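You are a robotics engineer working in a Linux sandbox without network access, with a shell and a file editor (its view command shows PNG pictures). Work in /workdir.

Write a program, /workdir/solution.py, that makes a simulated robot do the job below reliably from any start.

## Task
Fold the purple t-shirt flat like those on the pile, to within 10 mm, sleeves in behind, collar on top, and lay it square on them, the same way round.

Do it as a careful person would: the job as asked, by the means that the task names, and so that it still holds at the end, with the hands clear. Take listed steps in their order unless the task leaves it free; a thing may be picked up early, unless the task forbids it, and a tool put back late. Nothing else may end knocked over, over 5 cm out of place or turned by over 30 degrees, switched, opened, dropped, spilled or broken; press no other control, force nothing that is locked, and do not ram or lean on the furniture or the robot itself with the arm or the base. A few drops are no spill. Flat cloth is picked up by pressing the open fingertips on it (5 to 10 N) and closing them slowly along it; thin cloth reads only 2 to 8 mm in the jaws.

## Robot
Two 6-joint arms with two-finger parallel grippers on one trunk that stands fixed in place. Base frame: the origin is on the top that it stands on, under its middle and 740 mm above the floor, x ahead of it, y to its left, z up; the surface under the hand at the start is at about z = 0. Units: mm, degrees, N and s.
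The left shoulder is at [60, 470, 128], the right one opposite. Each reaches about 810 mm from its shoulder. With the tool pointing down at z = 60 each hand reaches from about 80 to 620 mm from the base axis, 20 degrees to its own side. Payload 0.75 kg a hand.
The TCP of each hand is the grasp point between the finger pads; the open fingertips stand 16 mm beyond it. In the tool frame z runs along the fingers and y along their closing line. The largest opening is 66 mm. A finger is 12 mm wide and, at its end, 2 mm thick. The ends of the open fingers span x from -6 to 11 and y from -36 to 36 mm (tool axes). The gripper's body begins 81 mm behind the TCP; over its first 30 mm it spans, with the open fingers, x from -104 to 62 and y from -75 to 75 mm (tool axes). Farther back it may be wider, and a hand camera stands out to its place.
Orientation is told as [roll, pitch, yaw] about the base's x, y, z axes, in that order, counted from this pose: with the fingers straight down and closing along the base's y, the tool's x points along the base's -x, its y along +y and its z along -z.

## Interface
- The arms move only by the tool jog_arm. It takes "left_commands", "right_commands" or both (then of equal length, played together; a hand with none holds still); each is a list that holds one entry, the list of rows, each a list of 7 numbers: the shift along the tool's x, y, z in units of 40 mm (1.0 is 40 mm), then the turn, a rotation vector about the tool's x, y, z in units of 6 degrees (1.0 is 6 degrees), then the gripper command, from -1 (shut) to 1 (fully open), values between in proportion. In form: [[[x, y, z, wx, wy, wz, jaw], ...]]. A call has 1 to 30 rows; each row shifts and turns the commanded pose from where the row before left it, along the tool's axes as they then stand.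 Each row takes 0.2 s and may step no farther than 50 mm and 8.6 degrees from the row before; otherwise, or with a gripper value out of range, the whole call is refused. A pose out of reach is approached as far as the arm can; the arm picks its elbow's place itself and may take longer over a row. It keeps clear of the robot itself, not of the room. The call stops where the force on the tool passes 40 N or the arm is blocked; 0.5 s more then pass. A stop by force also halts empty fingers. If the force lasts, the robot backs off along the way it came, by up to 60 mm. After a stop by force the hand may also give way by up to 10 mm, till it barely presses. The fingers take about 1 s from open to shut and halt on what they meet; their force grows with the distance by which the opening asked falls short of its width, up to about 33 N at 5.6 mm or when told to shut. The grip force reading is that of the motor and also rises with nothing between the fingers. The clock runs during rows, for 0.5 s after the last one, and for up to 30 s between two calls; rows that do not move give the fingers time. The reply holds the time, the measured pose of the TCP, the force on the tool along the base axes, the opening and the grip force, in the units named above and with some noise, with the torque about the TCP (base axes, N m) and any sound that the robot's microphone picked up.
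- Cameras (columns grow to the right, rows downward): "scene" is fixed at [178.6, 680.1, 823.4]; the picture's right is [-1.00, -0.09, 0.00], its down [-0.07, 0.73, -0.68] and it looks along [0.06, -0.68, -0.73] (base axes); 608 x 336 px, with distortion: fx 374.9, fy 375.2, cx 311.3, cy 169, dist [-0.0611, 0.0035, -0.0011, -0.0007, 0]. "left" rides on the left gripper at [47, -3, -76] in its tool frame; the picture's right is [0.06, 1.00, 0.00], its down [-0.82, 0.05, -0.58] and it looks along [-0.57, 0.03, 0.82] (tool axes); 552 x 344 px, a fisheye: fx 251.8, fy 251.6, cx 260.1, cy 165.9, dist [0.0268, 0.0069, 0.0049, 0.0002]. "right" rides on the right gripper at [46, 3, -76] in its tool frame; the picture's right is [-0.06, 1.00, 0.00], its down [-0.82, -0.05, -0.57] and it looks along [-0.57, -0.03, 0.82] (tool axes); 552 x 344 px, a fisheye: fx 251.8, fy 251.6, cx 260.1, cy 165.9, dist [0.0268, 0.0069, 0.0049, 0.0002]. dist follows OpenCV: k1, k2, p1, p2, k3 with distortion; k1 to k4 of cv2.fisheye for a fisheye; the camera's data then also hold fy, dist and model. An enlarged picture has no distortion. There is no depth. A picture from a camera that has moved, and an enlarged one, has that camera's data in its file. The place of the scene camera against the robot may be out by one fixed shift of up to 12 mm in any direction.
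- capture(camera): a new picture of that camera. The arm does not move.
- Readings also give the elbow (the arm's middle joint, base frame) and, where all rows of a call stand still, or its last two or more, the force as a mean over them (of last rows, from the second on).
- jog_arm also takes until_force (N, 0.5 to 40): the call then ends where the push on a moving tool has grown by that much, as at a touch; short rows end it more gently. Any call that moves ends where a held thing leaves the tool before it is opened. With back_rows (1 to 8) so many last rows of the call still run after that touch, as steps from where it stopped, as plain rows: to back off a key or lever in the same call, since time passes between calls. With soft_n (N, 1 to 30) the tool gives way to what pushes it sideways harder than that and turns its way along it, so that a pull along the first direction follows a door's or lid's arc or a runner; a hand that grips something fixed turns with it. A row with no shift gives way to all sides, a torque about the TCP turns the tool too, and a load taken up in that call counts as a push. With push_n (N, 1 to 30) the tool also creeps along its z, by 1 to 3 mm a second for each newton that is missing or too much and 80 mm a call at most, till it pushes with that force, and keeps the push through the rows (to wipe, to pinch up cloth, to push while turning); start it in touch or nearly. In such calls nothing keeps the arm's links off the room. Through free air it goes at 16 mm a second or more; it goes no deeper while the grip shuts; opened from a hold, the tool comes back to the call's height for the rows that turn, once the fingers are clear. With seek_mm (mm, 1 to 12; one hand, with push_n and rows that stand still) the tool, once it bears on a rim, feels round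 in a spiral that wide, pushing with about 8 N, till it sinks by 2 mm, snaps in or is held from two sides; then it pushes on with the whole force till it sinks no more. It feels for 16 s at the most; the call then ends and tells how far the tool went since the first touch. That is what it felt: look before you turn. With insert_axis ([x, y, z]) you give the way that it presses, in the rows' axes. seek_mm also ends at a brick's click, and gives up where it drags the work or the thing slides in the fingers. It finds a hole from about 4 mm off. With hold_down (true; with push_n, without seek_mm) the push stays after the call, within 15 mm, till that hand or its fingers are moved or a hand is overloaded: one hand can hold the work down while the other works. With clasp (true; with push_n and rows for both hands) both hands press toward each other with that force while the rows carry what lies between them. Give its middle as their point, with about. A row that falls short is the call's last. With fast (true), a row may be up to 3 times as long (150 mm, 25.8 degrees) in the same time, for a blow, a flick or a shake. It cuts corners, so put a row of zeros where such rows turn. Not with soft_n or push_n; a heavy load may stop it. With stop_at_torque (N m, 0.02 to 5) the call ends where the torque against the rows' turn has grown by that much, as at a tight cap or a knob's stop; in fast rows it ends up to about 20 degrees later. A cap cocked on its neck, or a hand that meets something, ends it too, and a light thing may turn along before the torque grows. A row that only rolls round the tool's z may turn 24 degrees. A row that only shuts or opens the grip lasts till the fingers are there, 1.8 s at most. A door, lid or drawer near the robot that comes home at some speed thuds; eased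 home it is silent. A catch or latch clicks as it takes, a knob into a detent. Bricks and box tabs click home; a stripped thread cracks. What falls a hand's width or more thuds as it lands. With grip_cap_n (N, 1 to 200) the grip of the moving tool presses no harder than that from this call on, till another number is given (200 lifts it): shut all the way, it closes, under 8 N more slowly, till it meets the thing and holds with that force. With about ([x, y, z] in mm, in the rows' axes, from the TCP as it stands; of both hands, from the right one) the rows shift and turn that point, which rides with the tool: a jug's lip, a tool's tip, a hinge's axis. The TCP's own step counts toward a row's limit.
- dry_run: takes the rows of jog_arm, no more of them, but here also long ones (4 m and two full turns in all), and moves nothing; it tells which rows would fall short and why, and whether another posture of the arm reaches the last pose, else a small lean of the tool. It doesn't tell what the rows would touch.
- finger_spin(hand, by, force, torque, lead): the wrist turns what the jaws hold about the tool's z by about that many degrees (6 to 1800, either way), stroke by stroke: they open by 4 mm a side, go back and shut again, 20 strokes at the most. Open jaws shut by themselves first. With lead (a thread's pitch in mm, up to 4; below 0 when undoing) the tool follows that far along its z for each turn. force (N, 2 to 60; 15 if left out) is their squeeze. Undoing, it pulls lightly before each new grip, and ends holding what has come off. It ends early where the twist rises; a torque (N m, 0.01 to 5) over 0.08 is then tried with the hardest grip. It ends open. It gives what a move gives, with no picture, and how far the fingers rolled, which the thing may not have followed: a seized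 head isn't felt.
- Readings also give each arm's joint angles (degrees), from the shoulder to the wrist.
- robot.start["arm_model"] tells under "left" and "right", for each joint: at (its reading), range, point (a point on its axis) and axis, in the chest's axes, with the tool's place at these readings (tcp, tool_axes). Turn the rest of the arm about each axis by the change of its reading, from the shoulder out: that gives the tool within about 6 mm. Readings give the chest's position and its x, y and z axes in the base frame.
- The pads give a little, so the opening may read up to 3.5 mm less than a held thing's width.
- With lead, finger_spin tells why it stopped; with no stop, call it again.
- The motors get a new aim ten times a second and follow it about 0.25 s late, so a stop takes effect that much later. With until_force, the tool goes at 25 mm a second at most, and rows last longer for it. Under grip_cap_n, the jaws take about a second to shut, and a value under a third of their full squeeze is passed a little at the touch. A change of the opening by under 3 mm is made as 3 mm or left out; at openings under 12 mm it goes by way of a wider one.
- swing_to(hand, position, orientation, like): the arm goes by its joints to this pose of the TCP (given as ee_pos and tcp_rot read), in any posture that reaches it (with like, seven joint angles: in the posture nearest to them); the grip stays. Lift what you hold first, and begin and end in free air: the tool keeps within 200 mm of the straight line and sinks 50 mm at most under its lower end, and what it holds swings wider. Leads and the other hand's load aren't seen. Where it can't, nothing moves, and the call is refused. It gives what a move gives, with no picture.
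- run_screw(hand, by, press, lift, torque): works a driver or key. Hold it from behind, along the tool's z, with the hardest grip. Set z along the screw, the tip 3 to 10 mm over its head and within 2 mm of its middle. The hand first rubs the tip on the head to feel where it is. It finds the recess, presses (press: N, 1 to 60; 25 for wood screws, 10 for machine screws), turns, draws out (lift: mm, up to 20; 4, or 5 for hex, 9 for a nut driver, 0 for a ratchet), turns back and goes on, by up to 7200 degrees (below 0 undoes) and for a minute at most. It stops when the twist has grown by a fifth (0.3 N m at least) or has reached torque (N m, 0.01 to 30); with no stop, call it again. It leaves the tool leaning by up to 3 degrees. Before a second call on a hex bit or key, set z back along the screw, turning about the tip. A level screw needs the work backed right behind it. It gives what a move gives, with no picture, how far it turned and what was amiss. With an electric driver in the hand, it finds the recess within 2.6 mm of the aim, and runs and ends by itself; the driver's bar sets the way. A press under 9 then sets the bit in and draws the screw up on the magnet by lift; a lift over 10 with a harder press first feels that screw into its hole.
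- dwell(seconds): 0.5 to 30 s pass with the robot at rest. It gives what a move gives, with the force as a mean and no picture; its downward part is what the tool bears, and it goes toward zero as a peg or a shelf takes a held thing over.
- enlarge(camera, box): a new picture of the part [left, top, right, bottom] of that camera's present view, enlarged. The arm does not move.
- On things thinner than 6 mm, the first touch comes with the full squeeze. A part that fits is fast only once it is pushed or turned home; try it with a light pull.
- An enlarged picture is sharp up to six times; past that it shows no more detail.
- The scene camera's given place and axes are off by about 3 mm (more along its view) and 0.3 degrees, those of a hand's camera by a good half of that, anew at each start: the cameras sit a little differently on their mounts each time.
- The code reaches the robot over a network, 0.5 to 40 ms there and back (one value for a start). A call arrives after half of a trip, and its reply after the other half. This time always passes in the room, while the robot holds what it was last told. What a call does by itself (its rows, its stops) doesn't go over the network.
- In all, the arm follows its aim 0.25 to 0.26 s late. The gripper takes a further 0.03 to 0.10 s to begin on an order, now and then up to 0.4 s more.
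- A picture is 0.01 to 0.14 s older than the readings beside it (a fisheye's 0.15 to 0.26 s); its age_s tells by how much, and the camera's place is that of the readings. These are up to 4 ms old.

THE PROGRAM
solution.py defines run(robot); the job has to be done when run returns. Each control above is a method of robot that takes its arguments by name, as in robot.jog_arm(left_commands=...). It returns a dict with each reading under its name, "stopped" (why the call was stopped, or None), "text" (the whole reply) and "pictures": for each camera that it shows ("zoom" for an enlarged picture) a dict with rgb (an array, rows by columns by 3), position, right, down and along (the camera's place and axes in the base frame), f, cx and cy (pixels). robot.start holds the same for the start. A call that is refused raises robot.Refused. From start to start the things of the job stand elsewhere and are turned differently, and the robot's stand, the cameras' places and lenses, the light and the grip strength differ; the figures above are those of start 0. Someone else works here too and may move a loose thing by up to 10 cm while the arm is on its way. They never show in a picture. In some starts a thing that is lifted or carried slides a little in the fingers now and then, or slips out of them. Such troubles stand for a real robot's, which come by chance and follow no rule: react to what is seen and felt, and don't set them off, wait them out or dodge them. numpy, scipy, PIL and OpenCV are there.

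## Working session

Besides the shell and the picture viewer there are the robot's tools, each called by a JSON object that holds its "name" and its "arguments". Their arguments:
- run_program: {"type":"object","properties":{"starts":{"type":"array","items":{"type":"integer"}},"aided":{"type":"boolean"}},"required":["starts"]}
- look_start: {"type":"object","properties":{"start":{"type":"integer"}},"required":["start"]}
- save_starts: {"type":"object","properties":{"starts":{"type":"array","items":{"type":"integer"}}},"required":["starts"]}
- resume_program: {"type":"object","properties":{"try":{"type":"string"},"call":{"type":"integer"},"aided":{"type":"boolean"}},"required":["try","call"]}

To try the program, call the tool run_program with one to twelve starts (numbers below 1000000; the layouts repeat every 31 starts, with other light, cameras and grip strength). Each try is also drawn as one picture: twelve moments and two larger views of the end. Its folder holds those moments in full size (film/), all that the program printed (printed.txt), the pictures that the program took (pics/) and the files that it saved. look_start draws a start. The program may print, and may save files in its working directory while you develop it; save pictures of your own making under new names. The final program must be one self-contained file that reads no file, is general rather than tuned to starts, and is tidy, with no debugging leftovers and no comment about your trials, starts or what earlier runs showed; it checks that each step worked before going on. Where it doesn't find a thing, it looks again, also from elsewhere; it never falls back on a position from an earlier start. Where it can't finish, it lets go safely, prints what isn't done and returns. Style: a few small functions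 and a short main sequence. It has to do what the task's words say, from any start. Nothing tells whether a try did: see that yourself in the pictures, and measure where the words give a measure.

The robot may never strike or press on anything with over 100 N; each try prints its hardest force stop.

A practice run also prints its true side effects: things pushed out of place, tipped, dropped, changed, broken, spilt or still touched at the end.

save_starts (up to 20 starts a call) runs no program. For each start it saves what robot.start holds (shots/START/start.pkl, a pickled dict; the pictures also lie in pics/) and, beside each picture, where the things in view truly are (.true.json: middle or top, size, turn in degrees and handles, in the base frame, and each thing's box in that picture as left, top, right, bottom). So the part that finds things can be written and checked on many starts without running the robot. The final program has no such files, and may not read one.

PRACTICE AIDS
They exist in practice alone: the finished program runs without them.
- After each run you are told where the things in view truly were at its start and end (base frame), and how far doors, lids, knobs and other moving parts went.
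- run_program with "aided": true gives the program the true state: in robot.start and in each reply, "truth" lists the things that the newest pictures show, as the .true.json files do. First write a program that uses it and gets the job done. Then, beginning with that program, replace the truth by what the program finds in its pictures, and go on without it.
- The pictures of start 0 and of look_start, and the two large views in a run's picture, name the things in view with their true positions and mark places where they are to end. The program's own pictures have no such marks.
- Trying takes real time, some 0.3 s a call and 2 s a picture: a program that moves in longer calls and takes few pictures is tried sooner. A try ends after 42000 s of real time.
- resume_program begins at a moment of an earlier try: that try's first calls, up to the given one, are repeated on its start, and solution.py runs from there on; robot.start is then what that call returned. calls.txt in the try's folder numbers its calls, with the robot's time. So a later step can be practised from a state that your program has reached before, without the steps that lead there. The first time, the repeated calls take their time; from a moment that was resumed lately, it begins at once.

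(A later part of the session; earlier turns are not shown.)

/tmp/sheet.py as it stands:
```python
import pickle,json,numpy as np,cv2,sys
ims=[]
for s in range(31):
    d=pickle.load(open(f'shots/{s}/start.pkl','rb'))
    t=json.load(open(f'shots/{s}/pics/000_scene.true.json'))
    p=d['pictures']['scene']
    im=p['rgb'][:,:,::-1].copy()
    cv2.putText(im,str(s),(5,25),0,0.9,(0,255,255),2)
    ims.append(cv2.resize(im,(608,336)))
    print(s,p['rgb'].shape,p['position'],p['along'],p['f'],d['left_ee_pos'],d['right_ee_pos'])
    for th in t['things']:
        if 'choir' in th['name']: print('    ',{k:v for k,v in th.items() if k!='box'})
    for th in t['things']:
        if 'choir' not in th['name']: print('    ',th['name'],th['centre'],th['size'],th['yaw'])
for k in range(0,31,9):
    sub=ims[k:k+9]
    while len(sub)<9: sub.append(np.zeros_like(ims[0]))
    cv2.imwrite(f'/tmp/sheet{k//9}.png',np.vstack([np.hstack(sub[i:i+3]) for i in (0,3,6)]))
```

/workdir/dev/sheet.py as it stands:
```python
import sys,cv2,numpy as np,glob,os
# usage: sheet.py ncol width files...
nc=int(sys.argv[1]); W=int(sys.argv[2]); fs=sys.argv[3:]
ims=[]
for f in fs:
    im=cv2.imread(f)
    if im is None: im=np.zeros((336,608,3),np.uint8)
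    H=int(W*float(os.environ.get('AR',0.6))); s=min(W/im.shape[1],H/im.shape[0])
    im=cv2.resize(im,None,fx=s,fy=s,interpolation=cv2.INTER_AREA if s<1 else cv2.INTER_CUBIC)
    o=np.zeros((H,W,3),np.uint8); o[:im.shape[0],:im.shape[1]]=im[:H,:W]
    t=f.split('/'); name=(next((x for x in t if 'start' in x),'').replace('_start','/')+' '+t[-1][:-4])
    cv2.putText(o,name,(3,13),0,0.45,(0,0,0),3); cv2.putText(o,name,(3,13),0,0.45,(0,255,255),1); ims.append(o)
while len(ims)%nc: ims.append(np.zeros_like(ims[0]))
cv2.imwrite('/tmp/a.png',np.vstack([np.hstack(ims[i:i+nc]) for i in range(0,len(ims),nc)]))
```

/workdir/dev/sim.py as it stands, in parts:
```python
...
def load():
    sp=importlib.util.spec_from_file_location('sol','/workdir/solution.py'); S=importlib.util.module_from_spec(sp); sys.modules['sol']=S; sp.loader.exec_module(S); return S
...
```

View /tmp/a1.png

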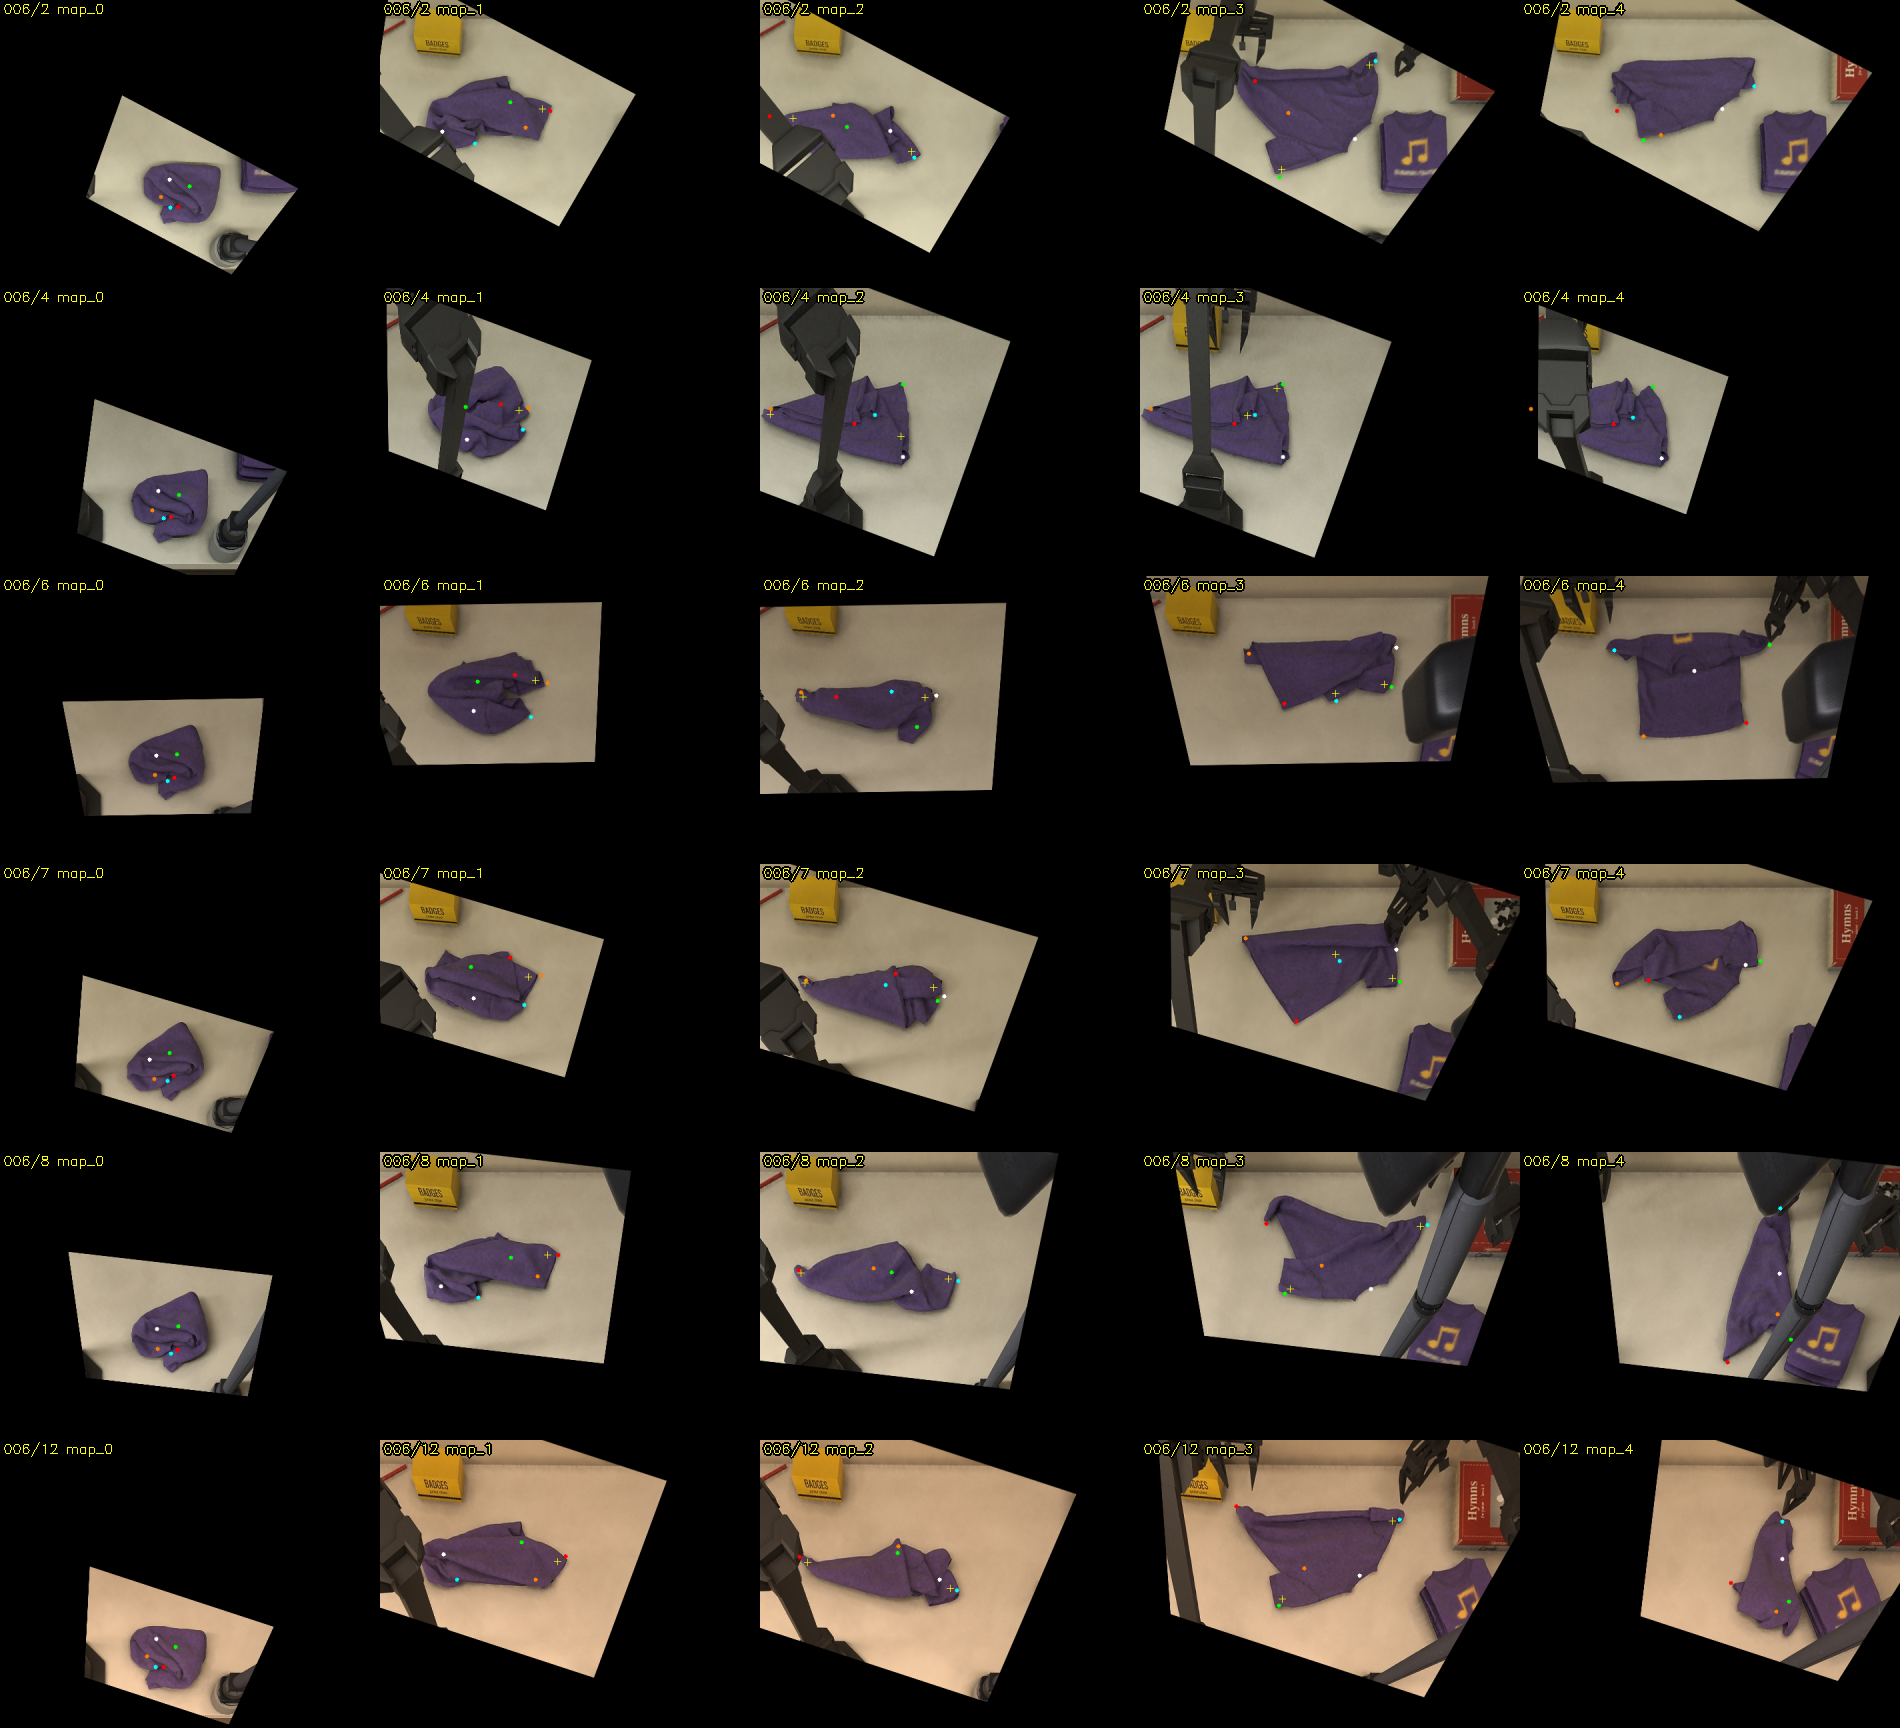

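View /tmp/a2.png

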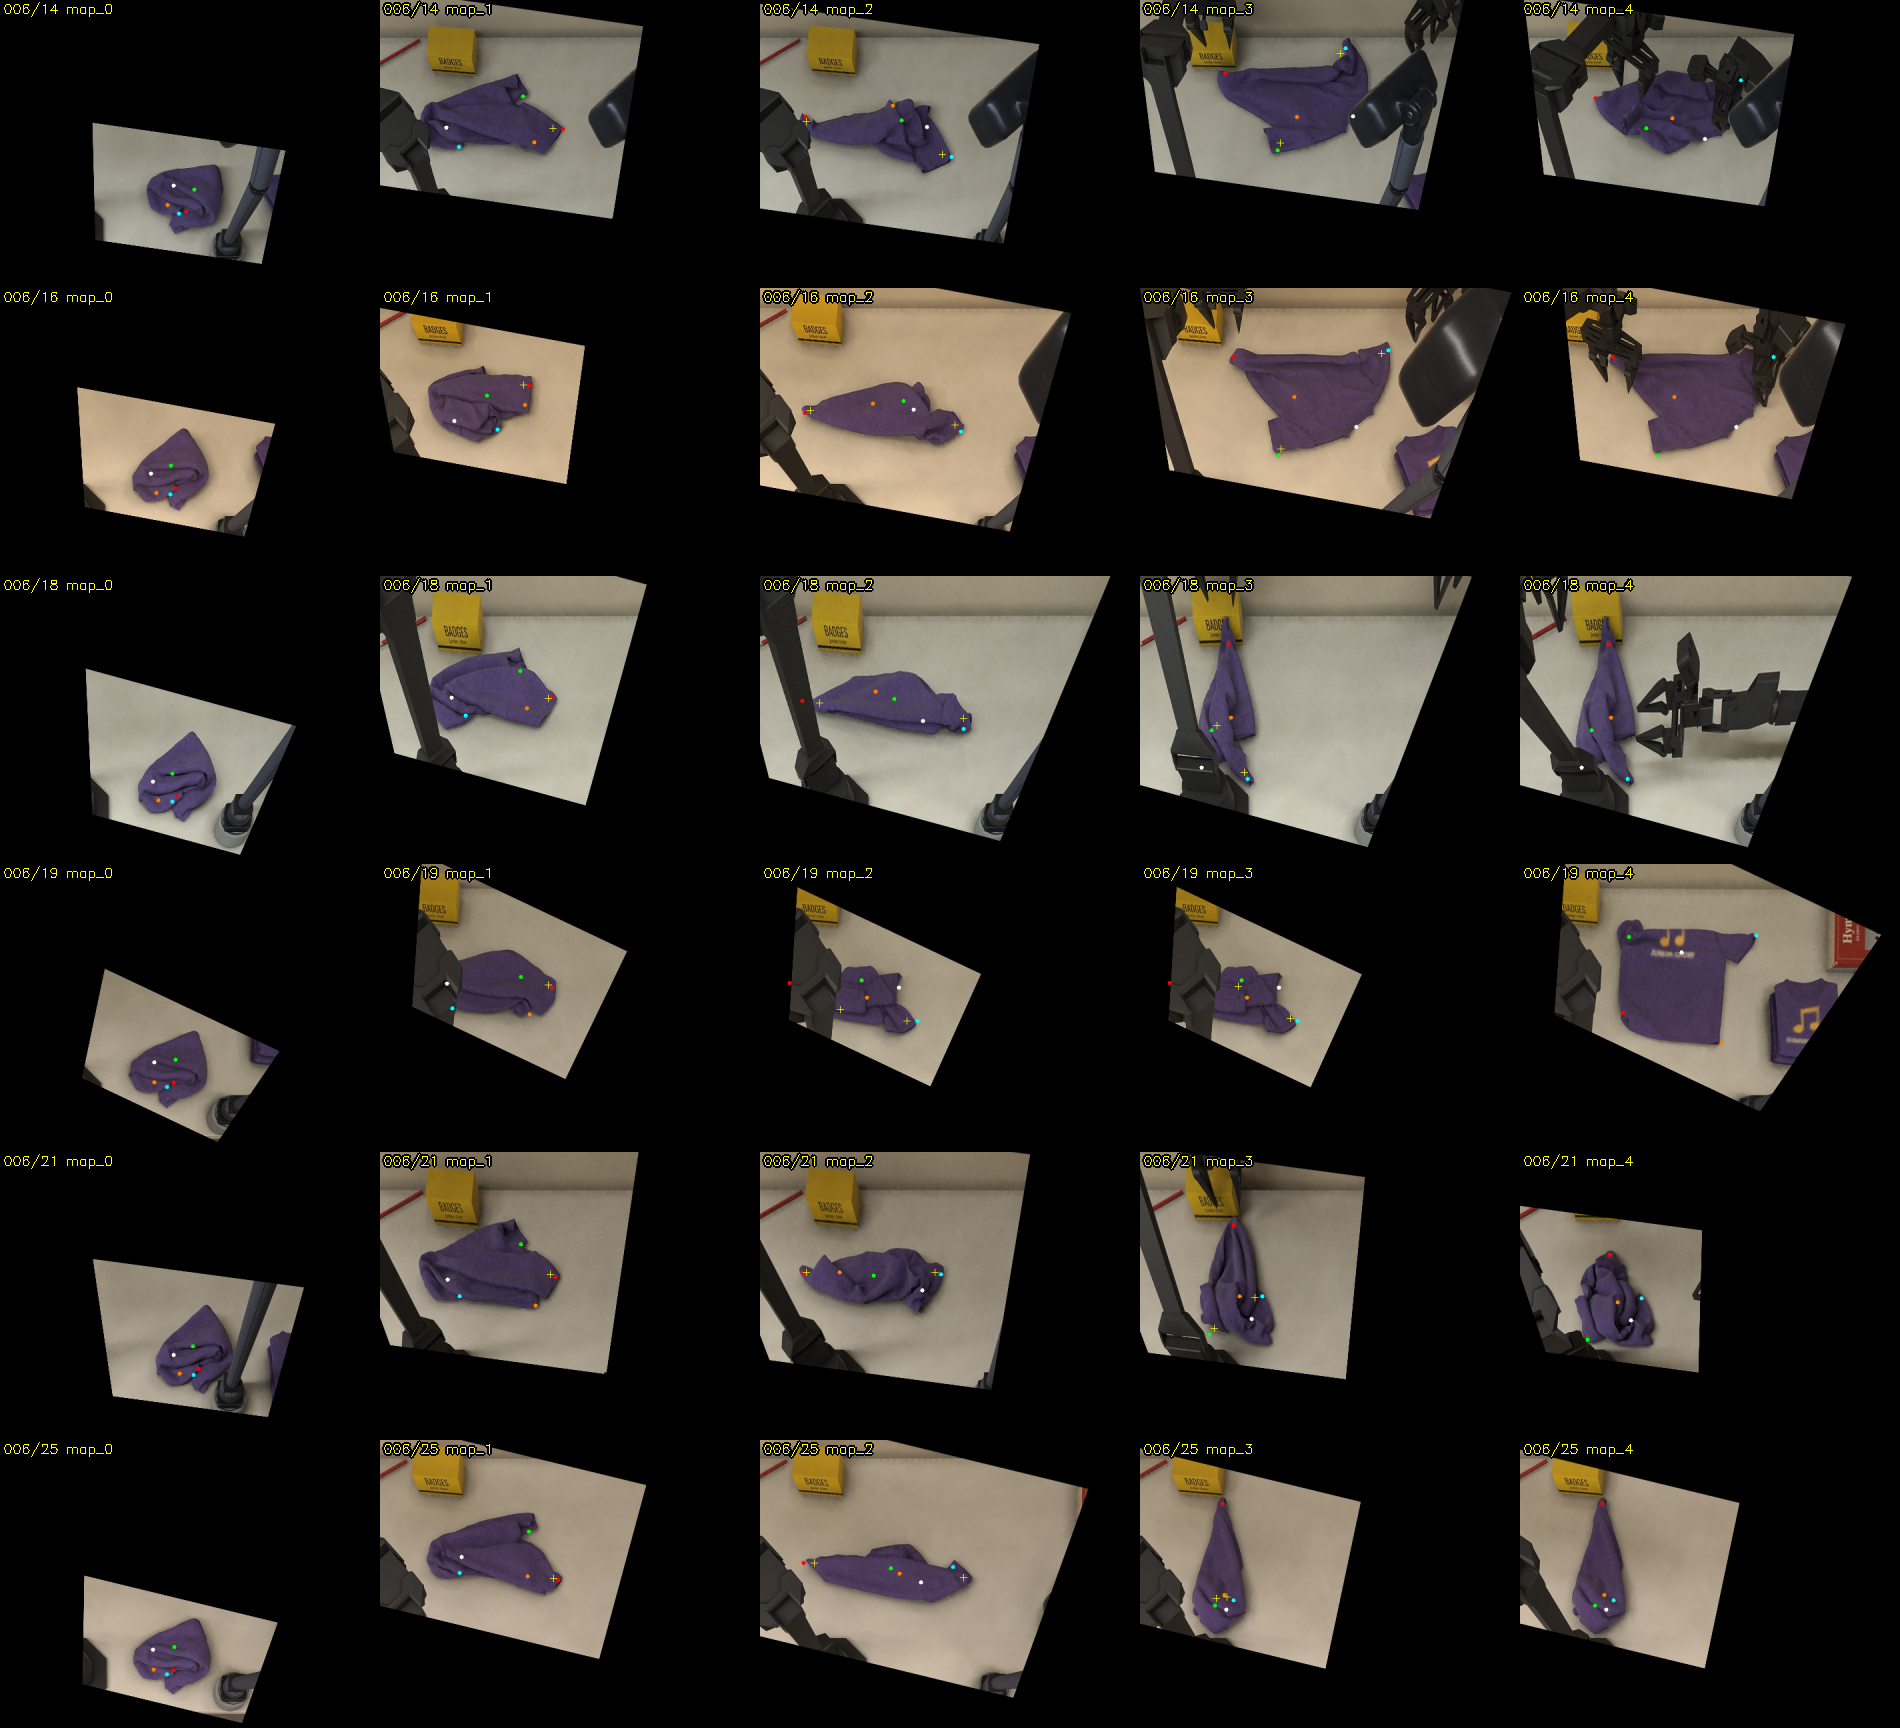

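```bash
cd /workdir && ls runs/006_start6/pics/*.png | xargs -n1 basename | tr '\n' ' '; grep -A3 -E "shut|push|lift" runs/006_start6/log.txt | grep -v own= | cut -c1-170 | head -60
```

```text
000_left.png 000_right.png 000_scene.png 002_scene.png 003_zoom.png 011_scene.png 012_zoom.png 014_left.png 019_left.png 021_scene.png 026_scene.png 027_zoom.png 029_left.png 030_right.png 034_left.png 035_right.png 042_scene.png 047_scene.png 048_zoom.png 050_right.png 051_left.png 055_right.png 056_left.png 068_scene.png 073_scene.png 074_zoom.png #5 jog_arm lift t=11.3 dt=3.3 real=72 stop=None
    l p=[387.6, -4.8, 474.7] e=[-4.4, -6.1, -3.3] rot=[49.8, -37.2, -117.6] F=[-2.5, 3.5, -3.2] gap=1.8 j=[56, 29, 0, 15, -1, 77, -45]
#6 jog_arm lay t=16.6 dt=5.3 real=112 stop=None
--
#14 jog_arm shut t=33.0 dt=7.7 real=245 stop=None
    l p=[449.1, 208.7, 18.5] e=[2.8, -4.4, 8.5] rot=[0.8, -0.2, -106.6] F=[-0.6, 0.5, 7.9] gap=6.3 j=[34, 30, 0, 88, 0, 61, -73]
#15 capture left
#16 jog_arm lift t=37.0 dt=4.0 real=106 stop=None
    l p=[392.1, -29.9, 590.0] e=[0.9, -3.1, -8.3] rot=[96.3, -39.1, -150.4] F=[-3.1, 4.4, -4.6] gap=5.1 j=[56, 22, 0, 28, 0, 35, -51]
#17 capture scene
--
#27 jog_arm shut t=54.5 dt=3.4 real=91 stop=None
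    l p=[401.0, 548.6, 16.0] e=[4.0, -2.3, 6.0] rot=[-0.7, 0.2, 60.1] F=[-2.5, 0.6, 9.8] gap=4.3 j=[-13, 12, 0, 118, 1, 49, 46]
    r p=[390.8, 180.7, 15.4] e=[-0.7, 6.2, 10.1] rot=[-1.2, -45.7, 75.3] F=[-2.7, -3.1, 7.9] gap=6.3 j=[60, 63, 0, 37, 16, 36, -24]
--
#30 jog_arm lift t=58.5 dt=4.0 real=77 stop=None
    l p=[250.3, 305.8, 414.8] e=[2.2, 1.3, -1.0] rot=[-4.4, -7.4, -11.7] F=[-2.8, 1.5, -3.9] gap=4.0 j=[40, -15, 0, 68, 0, 118, 29]
    r p=[251.4, -24.3, 398.0] e=[4.5, 5.9, -15.9] rot=[8.7, -26.6, 45.6] F=[1.1, 0.6, -2.4] gap=5.1 j=[67, 19, 0, 34, -1, 99, 19]
--
#45 jog_arm shut t=78.3 dt=4.3 real=96 stop=None
    l p=[412.4, 91.0, 18.8] e=[4.4, -2.3, 8.8] rot=[-0.6, -0.9, 3.2] F=[1.1, -0.4, 9.7] gap=4.8 j=[47, 39, 0, 72, 0, 68, 50]
    r p=[445.3, -55.6, 16.5] e=[10.7, -2.3, 6.5] rot=[-1.5, -0.2, 69.5] F=[-0.2, -0.4, 9.3] gap=4.8 j=[48, 50, 0, 51, -1, 78, -22]
--
#48 jog_arm lift t=81.5 dt=3.2 real=64 stop=None
    l p=[242.3, 284.4, 455.5] e=[-3.9, -33.7, -9.7] rot=[-13.0, -11.2, -1.6] F=[-2.4, -25.2, -5.3] gap=5.5 j=[44, -13, 0, 58, 3, 118, 42]
    r p=[230.9, 40.0, 432.2] e=[-14.8, 26.1, -28.5] rot=[-1.9, -45.8, 73.6] F=[3.4, 21.0, -1.7] gap=4.7 j=[72, 19, 0, 34, 0, 81, -1]
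```

```bash
cd /workdir && p=runs/006_start6/pics; q=runs/006_start2/pics; ls $q/*.png | xargs -n1 basename | tail -22 | tr '\n' ' '; AR=0.62 python dev/sheet.py 3 620 $p/014_left.png $p/019_left.png $p/021_scene.png $p/029_left.png $p/034_left.png $p/042_scene.png $p/050_right.png $p/055_right.png $p/068_scene.png
```

```text
089_zoom.png 097_scene.png 098_zoom.png 100_left.png 104_left.png 106_scene.png 111_scene.png 112_zoom.png 114_left.png 115_right.png 119_left.png 120_right.png 129_scene.png 133_scene.png 134_zoom.png 136_right.png 137_left.png 141_right.png 142_left.png 152_scene.png 156_scene.png 157_zoom.png 
```

View /tmp/a.png

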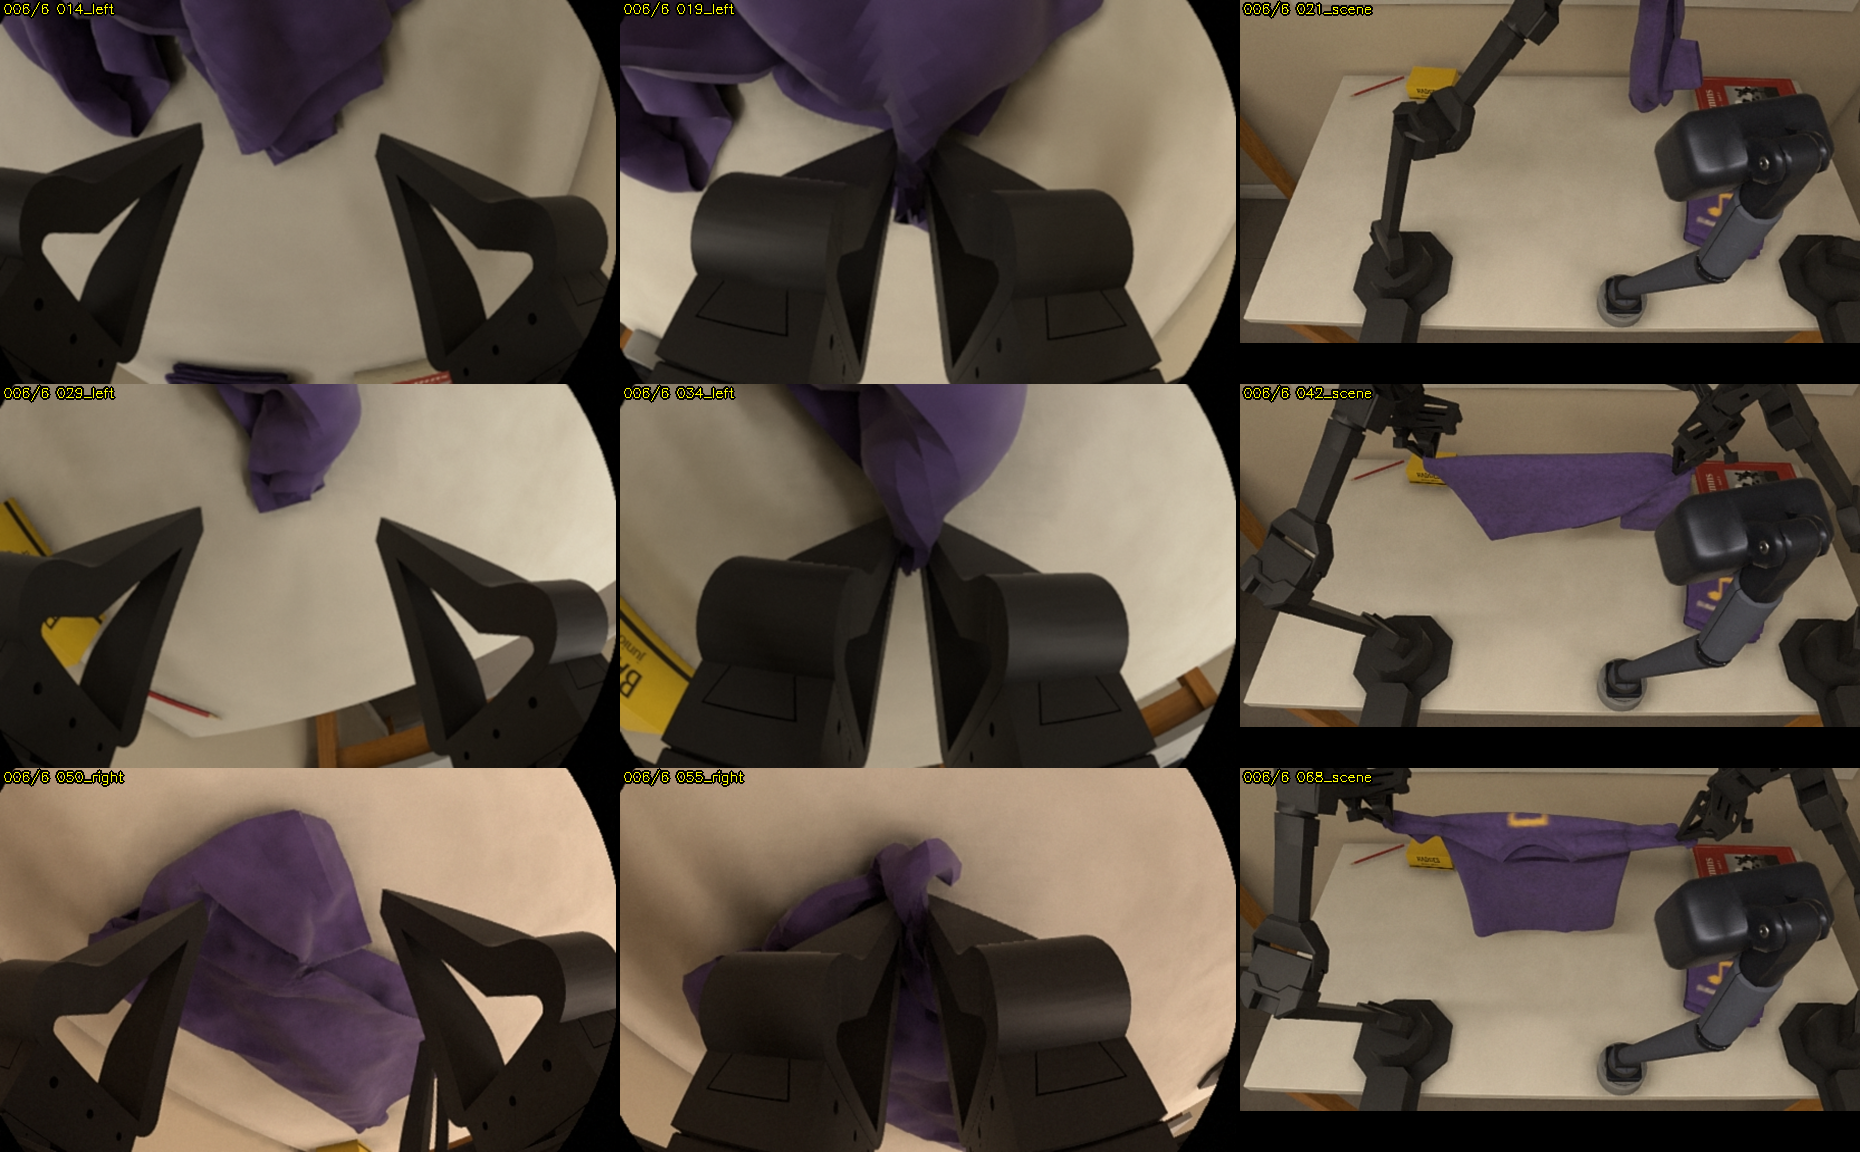

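```bash
cd /workdir && python - <<'E'
import json,glob,numpy as np
for s in range(31):
    T=[]
    for f in glob.glob(f'shots/{s}/pics/000_*.true.json'): T+=json.load(open(f))['things']
    p=[t for t in T if 'folded' in t['name']]; h=[t for t in T if 'choir' in t['name']]; b=[t for t in T if 'box' in t['name']]; k=[t for t in T if 'book' in t['name']]
    if not p: print(s,'no pile', h and np.round(h[0]['centre'])); continue
    p=max(p,key=lambda t:t['centre'][2]); c=np.array(p['centre'][:2]); a=np.radians(p['yaw']+90); V=np.array([np.cos(a),np.sin(a)]); U=np.array([np.sin(a),-np.cos(a)])
    C=np.array([c+U*u+V*v for u in(-92,92) for v in(-112,112)])
    nl=c-72*U-95*V; fl=c-72*U+95*V
    print(s,c.round(),'dir',round(p['yaw']+90),'ymax',C[:,1].max().round(),'xmax',C[:,0].max().round(),'nearL',nl.round(),np.hypot(*(nl-[60,470])).round(),'farL',fl.round(),np.hypot(*(fl-[60,470])).round(),'box',b and (np.round(b[0]['centre'][:2]).tolist(),b[0]['size']),'book',k and (np.round(k[0]['centre'][:2]).tolist()))
print(k[0]['size'])
E
```

```text
0 [ 180. -184.] dir 13 ymax -69.0 xmax 310.0 nearL [  71. -135.] 605.0 farL [256. -92.] 596.0 box ([630.0, 500.0], [130.0, 85.0, 55.0]) book [557.0, -403.0]
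1 [ 259. -279.] dir -4 ymax -179.0 xmax 377.0 nearL [ 169. -201.] 679.0 farL [ 359. -214.] 746.0 box [] book [557.0, -403.0]
2 [ 284. -121.] dir 1 ymax -27.0 xmax 398.0 nearL [188. -51.] 536.0 farL [378. -47.] 607.0 box [] book [557.0, -403.0]
3 [ 240. -258.] dir -32 ymax -121.0 xmax 384.0 nearL [ 198. -147.] 632.0 farL [ 359. -247.] 777.0 box ([630.0, 450.0], [130.0, 85.0, 55.0]) book [557.0, -453.0]
4 [ 303. -111.] dir 1 ymax -17.0 xmax 417.0 nearL [207. -41.] 531.0 farL [397. -37.] 609.0 box [] book [557.0, -403.0]
5 [136. 196.] dir 192 ymax 309.0 xmax 265.0 nearL [244. 145.] 373.0 farL [ 58. 106.] 364.0 box [] book []
6 [ 226. -258.] dir -15 ymax -140.0 xmax 358.0 nearL [ 153. -164.] 641.0 farL [ 336. -213.] 737.0 box [] book [557.0, -403.0]
7 [ 138. -198.] dir -15 ymax -80.0 xmax 270.0 nearL [  65. -104.] 574.0 farL [ 248. -153.] 651.0 box ([630.0, 500.0], [130.0, 85.0, 55.0]) book [557.0, -403.0]
8 [ 174. -224.] dir -18 ymax -102.0 xmax 309.0 nearL [ 106. -126.] 598.0 farL [ 287. -185.] 693.0 box [] book [557.0, -403.0]
9 [ 185. -191.] dir 16 ymax -72.0 xmax 318.0 nearL [  74. -148.] 618.0 farL [256. -96.] 599.0 box [] book [557.0, -453.0]
10 [ 231. -272.] dir -25 ymax -141.0 xmax 371.0 nearL [ 175. -167.] 647.0 farL [ 348. -247.] 772.0 box [] book [557.0, -403.0]
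11 no pile [ 75. 132.  30.]
12 [ 257. -259.] dir 23 ymax -131.0 xmax 396.0 nearL [ 141. -230.] 705.0 farL [ 316. -156.] 676.0 box ([630.0, 500.0], [130.0, 85.0, 55.0]) book [557.0, -403.0]
13 [ 266. -226.] dir -24 ymax -96.0 xmax 406.0 nearL [ 208. -122.] 610.0 farL [ 382. -199.] 742.0 box ([630.0, 400.0], [130.0, 85.0, 55.0]) book [557.0, -503.0]
14 [ 127. -220.] dir 25 ymax -89.0 xmax 267.0 nearL [  10. -195.] 667.0 farL [ 183. -115.] 597.0 box ([580.0, 450.0], [130.0, 85.0, 55.0]) book [507.0, -453.0]
15 [ 185. -245.] dir -5 ymax -144.0 xmax 305.0 nearL [  97. -165.] 636.0 farL [ 286. -182.] 690.0 box ([630.0, 400.0], [130.0, 85.0, 55.0]) book []
16 [ 189. -184.] dir 19 ymax -61.0 xmax 325.0 nearL [  76. -147.] 617.0 farL [255. -85.] 588.0 box [] book [557.0, -403.0]
17 no pile [106. 176.  30.]
18 [ 130. -231.] dir -33 ymax -93.0 xmax 274.0 nearL [  90. -119.] 590.0 farL [ 249. -222.] 718.0 box [] book [507.0, -453.0]
19 [ 271. -158.] dir 2 ymax -62.0 xmax 386.0 nearL [174. -89.] 571.0 farL [363. -83.] 631.0 box [] book [557.0, -403.0]
20 [ 186. -159.] dir 8 ymax -52.0 xmax 310.0 nearL [  82. -101.] 571.0 farL [270. -74.] 584.0 box [] book [557.0, -353.0]
21 [  75. -206.] dir 4 ymax -106.0 xmax 193.0 nearL [ -25. -141.] 617.0 farL [ 165. -128.] 607.0 box ([580.0, 450.0], [130.0, 85.0, 55.0]) book [507.0, -453.0]
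22 no pile [ 130. -124.   30.]
23 [ 234. -123.] dir -4 ymax -23.0 xmax 352.0 nearL [144. -45.] 521.0 farL [334. -58.] 595.0 box ([630.0, 500.0], [130.0, 85.0, 55.0]) book [557.0, -403.0]
24 [ 111. -255.] dir -3 ymax -157.0 xmax 228.0 nearL [  20. -178.] 649.0 farL [ 210. -188.] 675.0 box ([630.0, 500.0], [130.0, 85.0, 55.0]) book [557.0, -403.0]
25 [ 239. -263.] dir -30 ymax -127.0 xmax 382.0 nearL [ 193. -153.] 637.0 farL [ 357. -248.] 777.0 box ([630.0, 500.0], [130.0, 85.0, 55.0]) book [557.0, -403.0]
26 [ 226. -190.] dir -19 ymax -67.0 xmax 362.0 nearL [160. -91.] 570.0 farL [ 339. -153.] 683.0 box ([630.0, 500.0], [130.0, 85.0, 55.0]) book [557.0, -403.0]
27 [ 205. -221.] dir 18 ymax -99.0 xmax 340.0 nearL [  92. -182.] 653.0 farL [ 273. -123.] 630.0 box ([630.0, 400.0], [130.0, 85.0, 55.0]) book [557.0, -503.0]
28 [ 121. -220.] dir 9 ymax -112.0 xmax 246.0 nearL [  16. -164.] 635.0 farL [ 204. -134.] 621.0 box ([630.0, 500.0], [130.0, 85.0, 55.0]) book [557.0, -403.0]
29 [ 94. 261.] dir 204 ymax 391.0 xmax 234.0 nearL [210. 234.] 280.0 farL [ 36. 157.] 314.0 box [] book []
30 [ 129. -209.] dir 14 ymax -93.0 xmax 260.0 nearL [  19. -162.] 633.0 farL [ 204. -116.] 604.0 box [] book [557.0, -353.0]
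[228.0, 302.0, 16.0]
```

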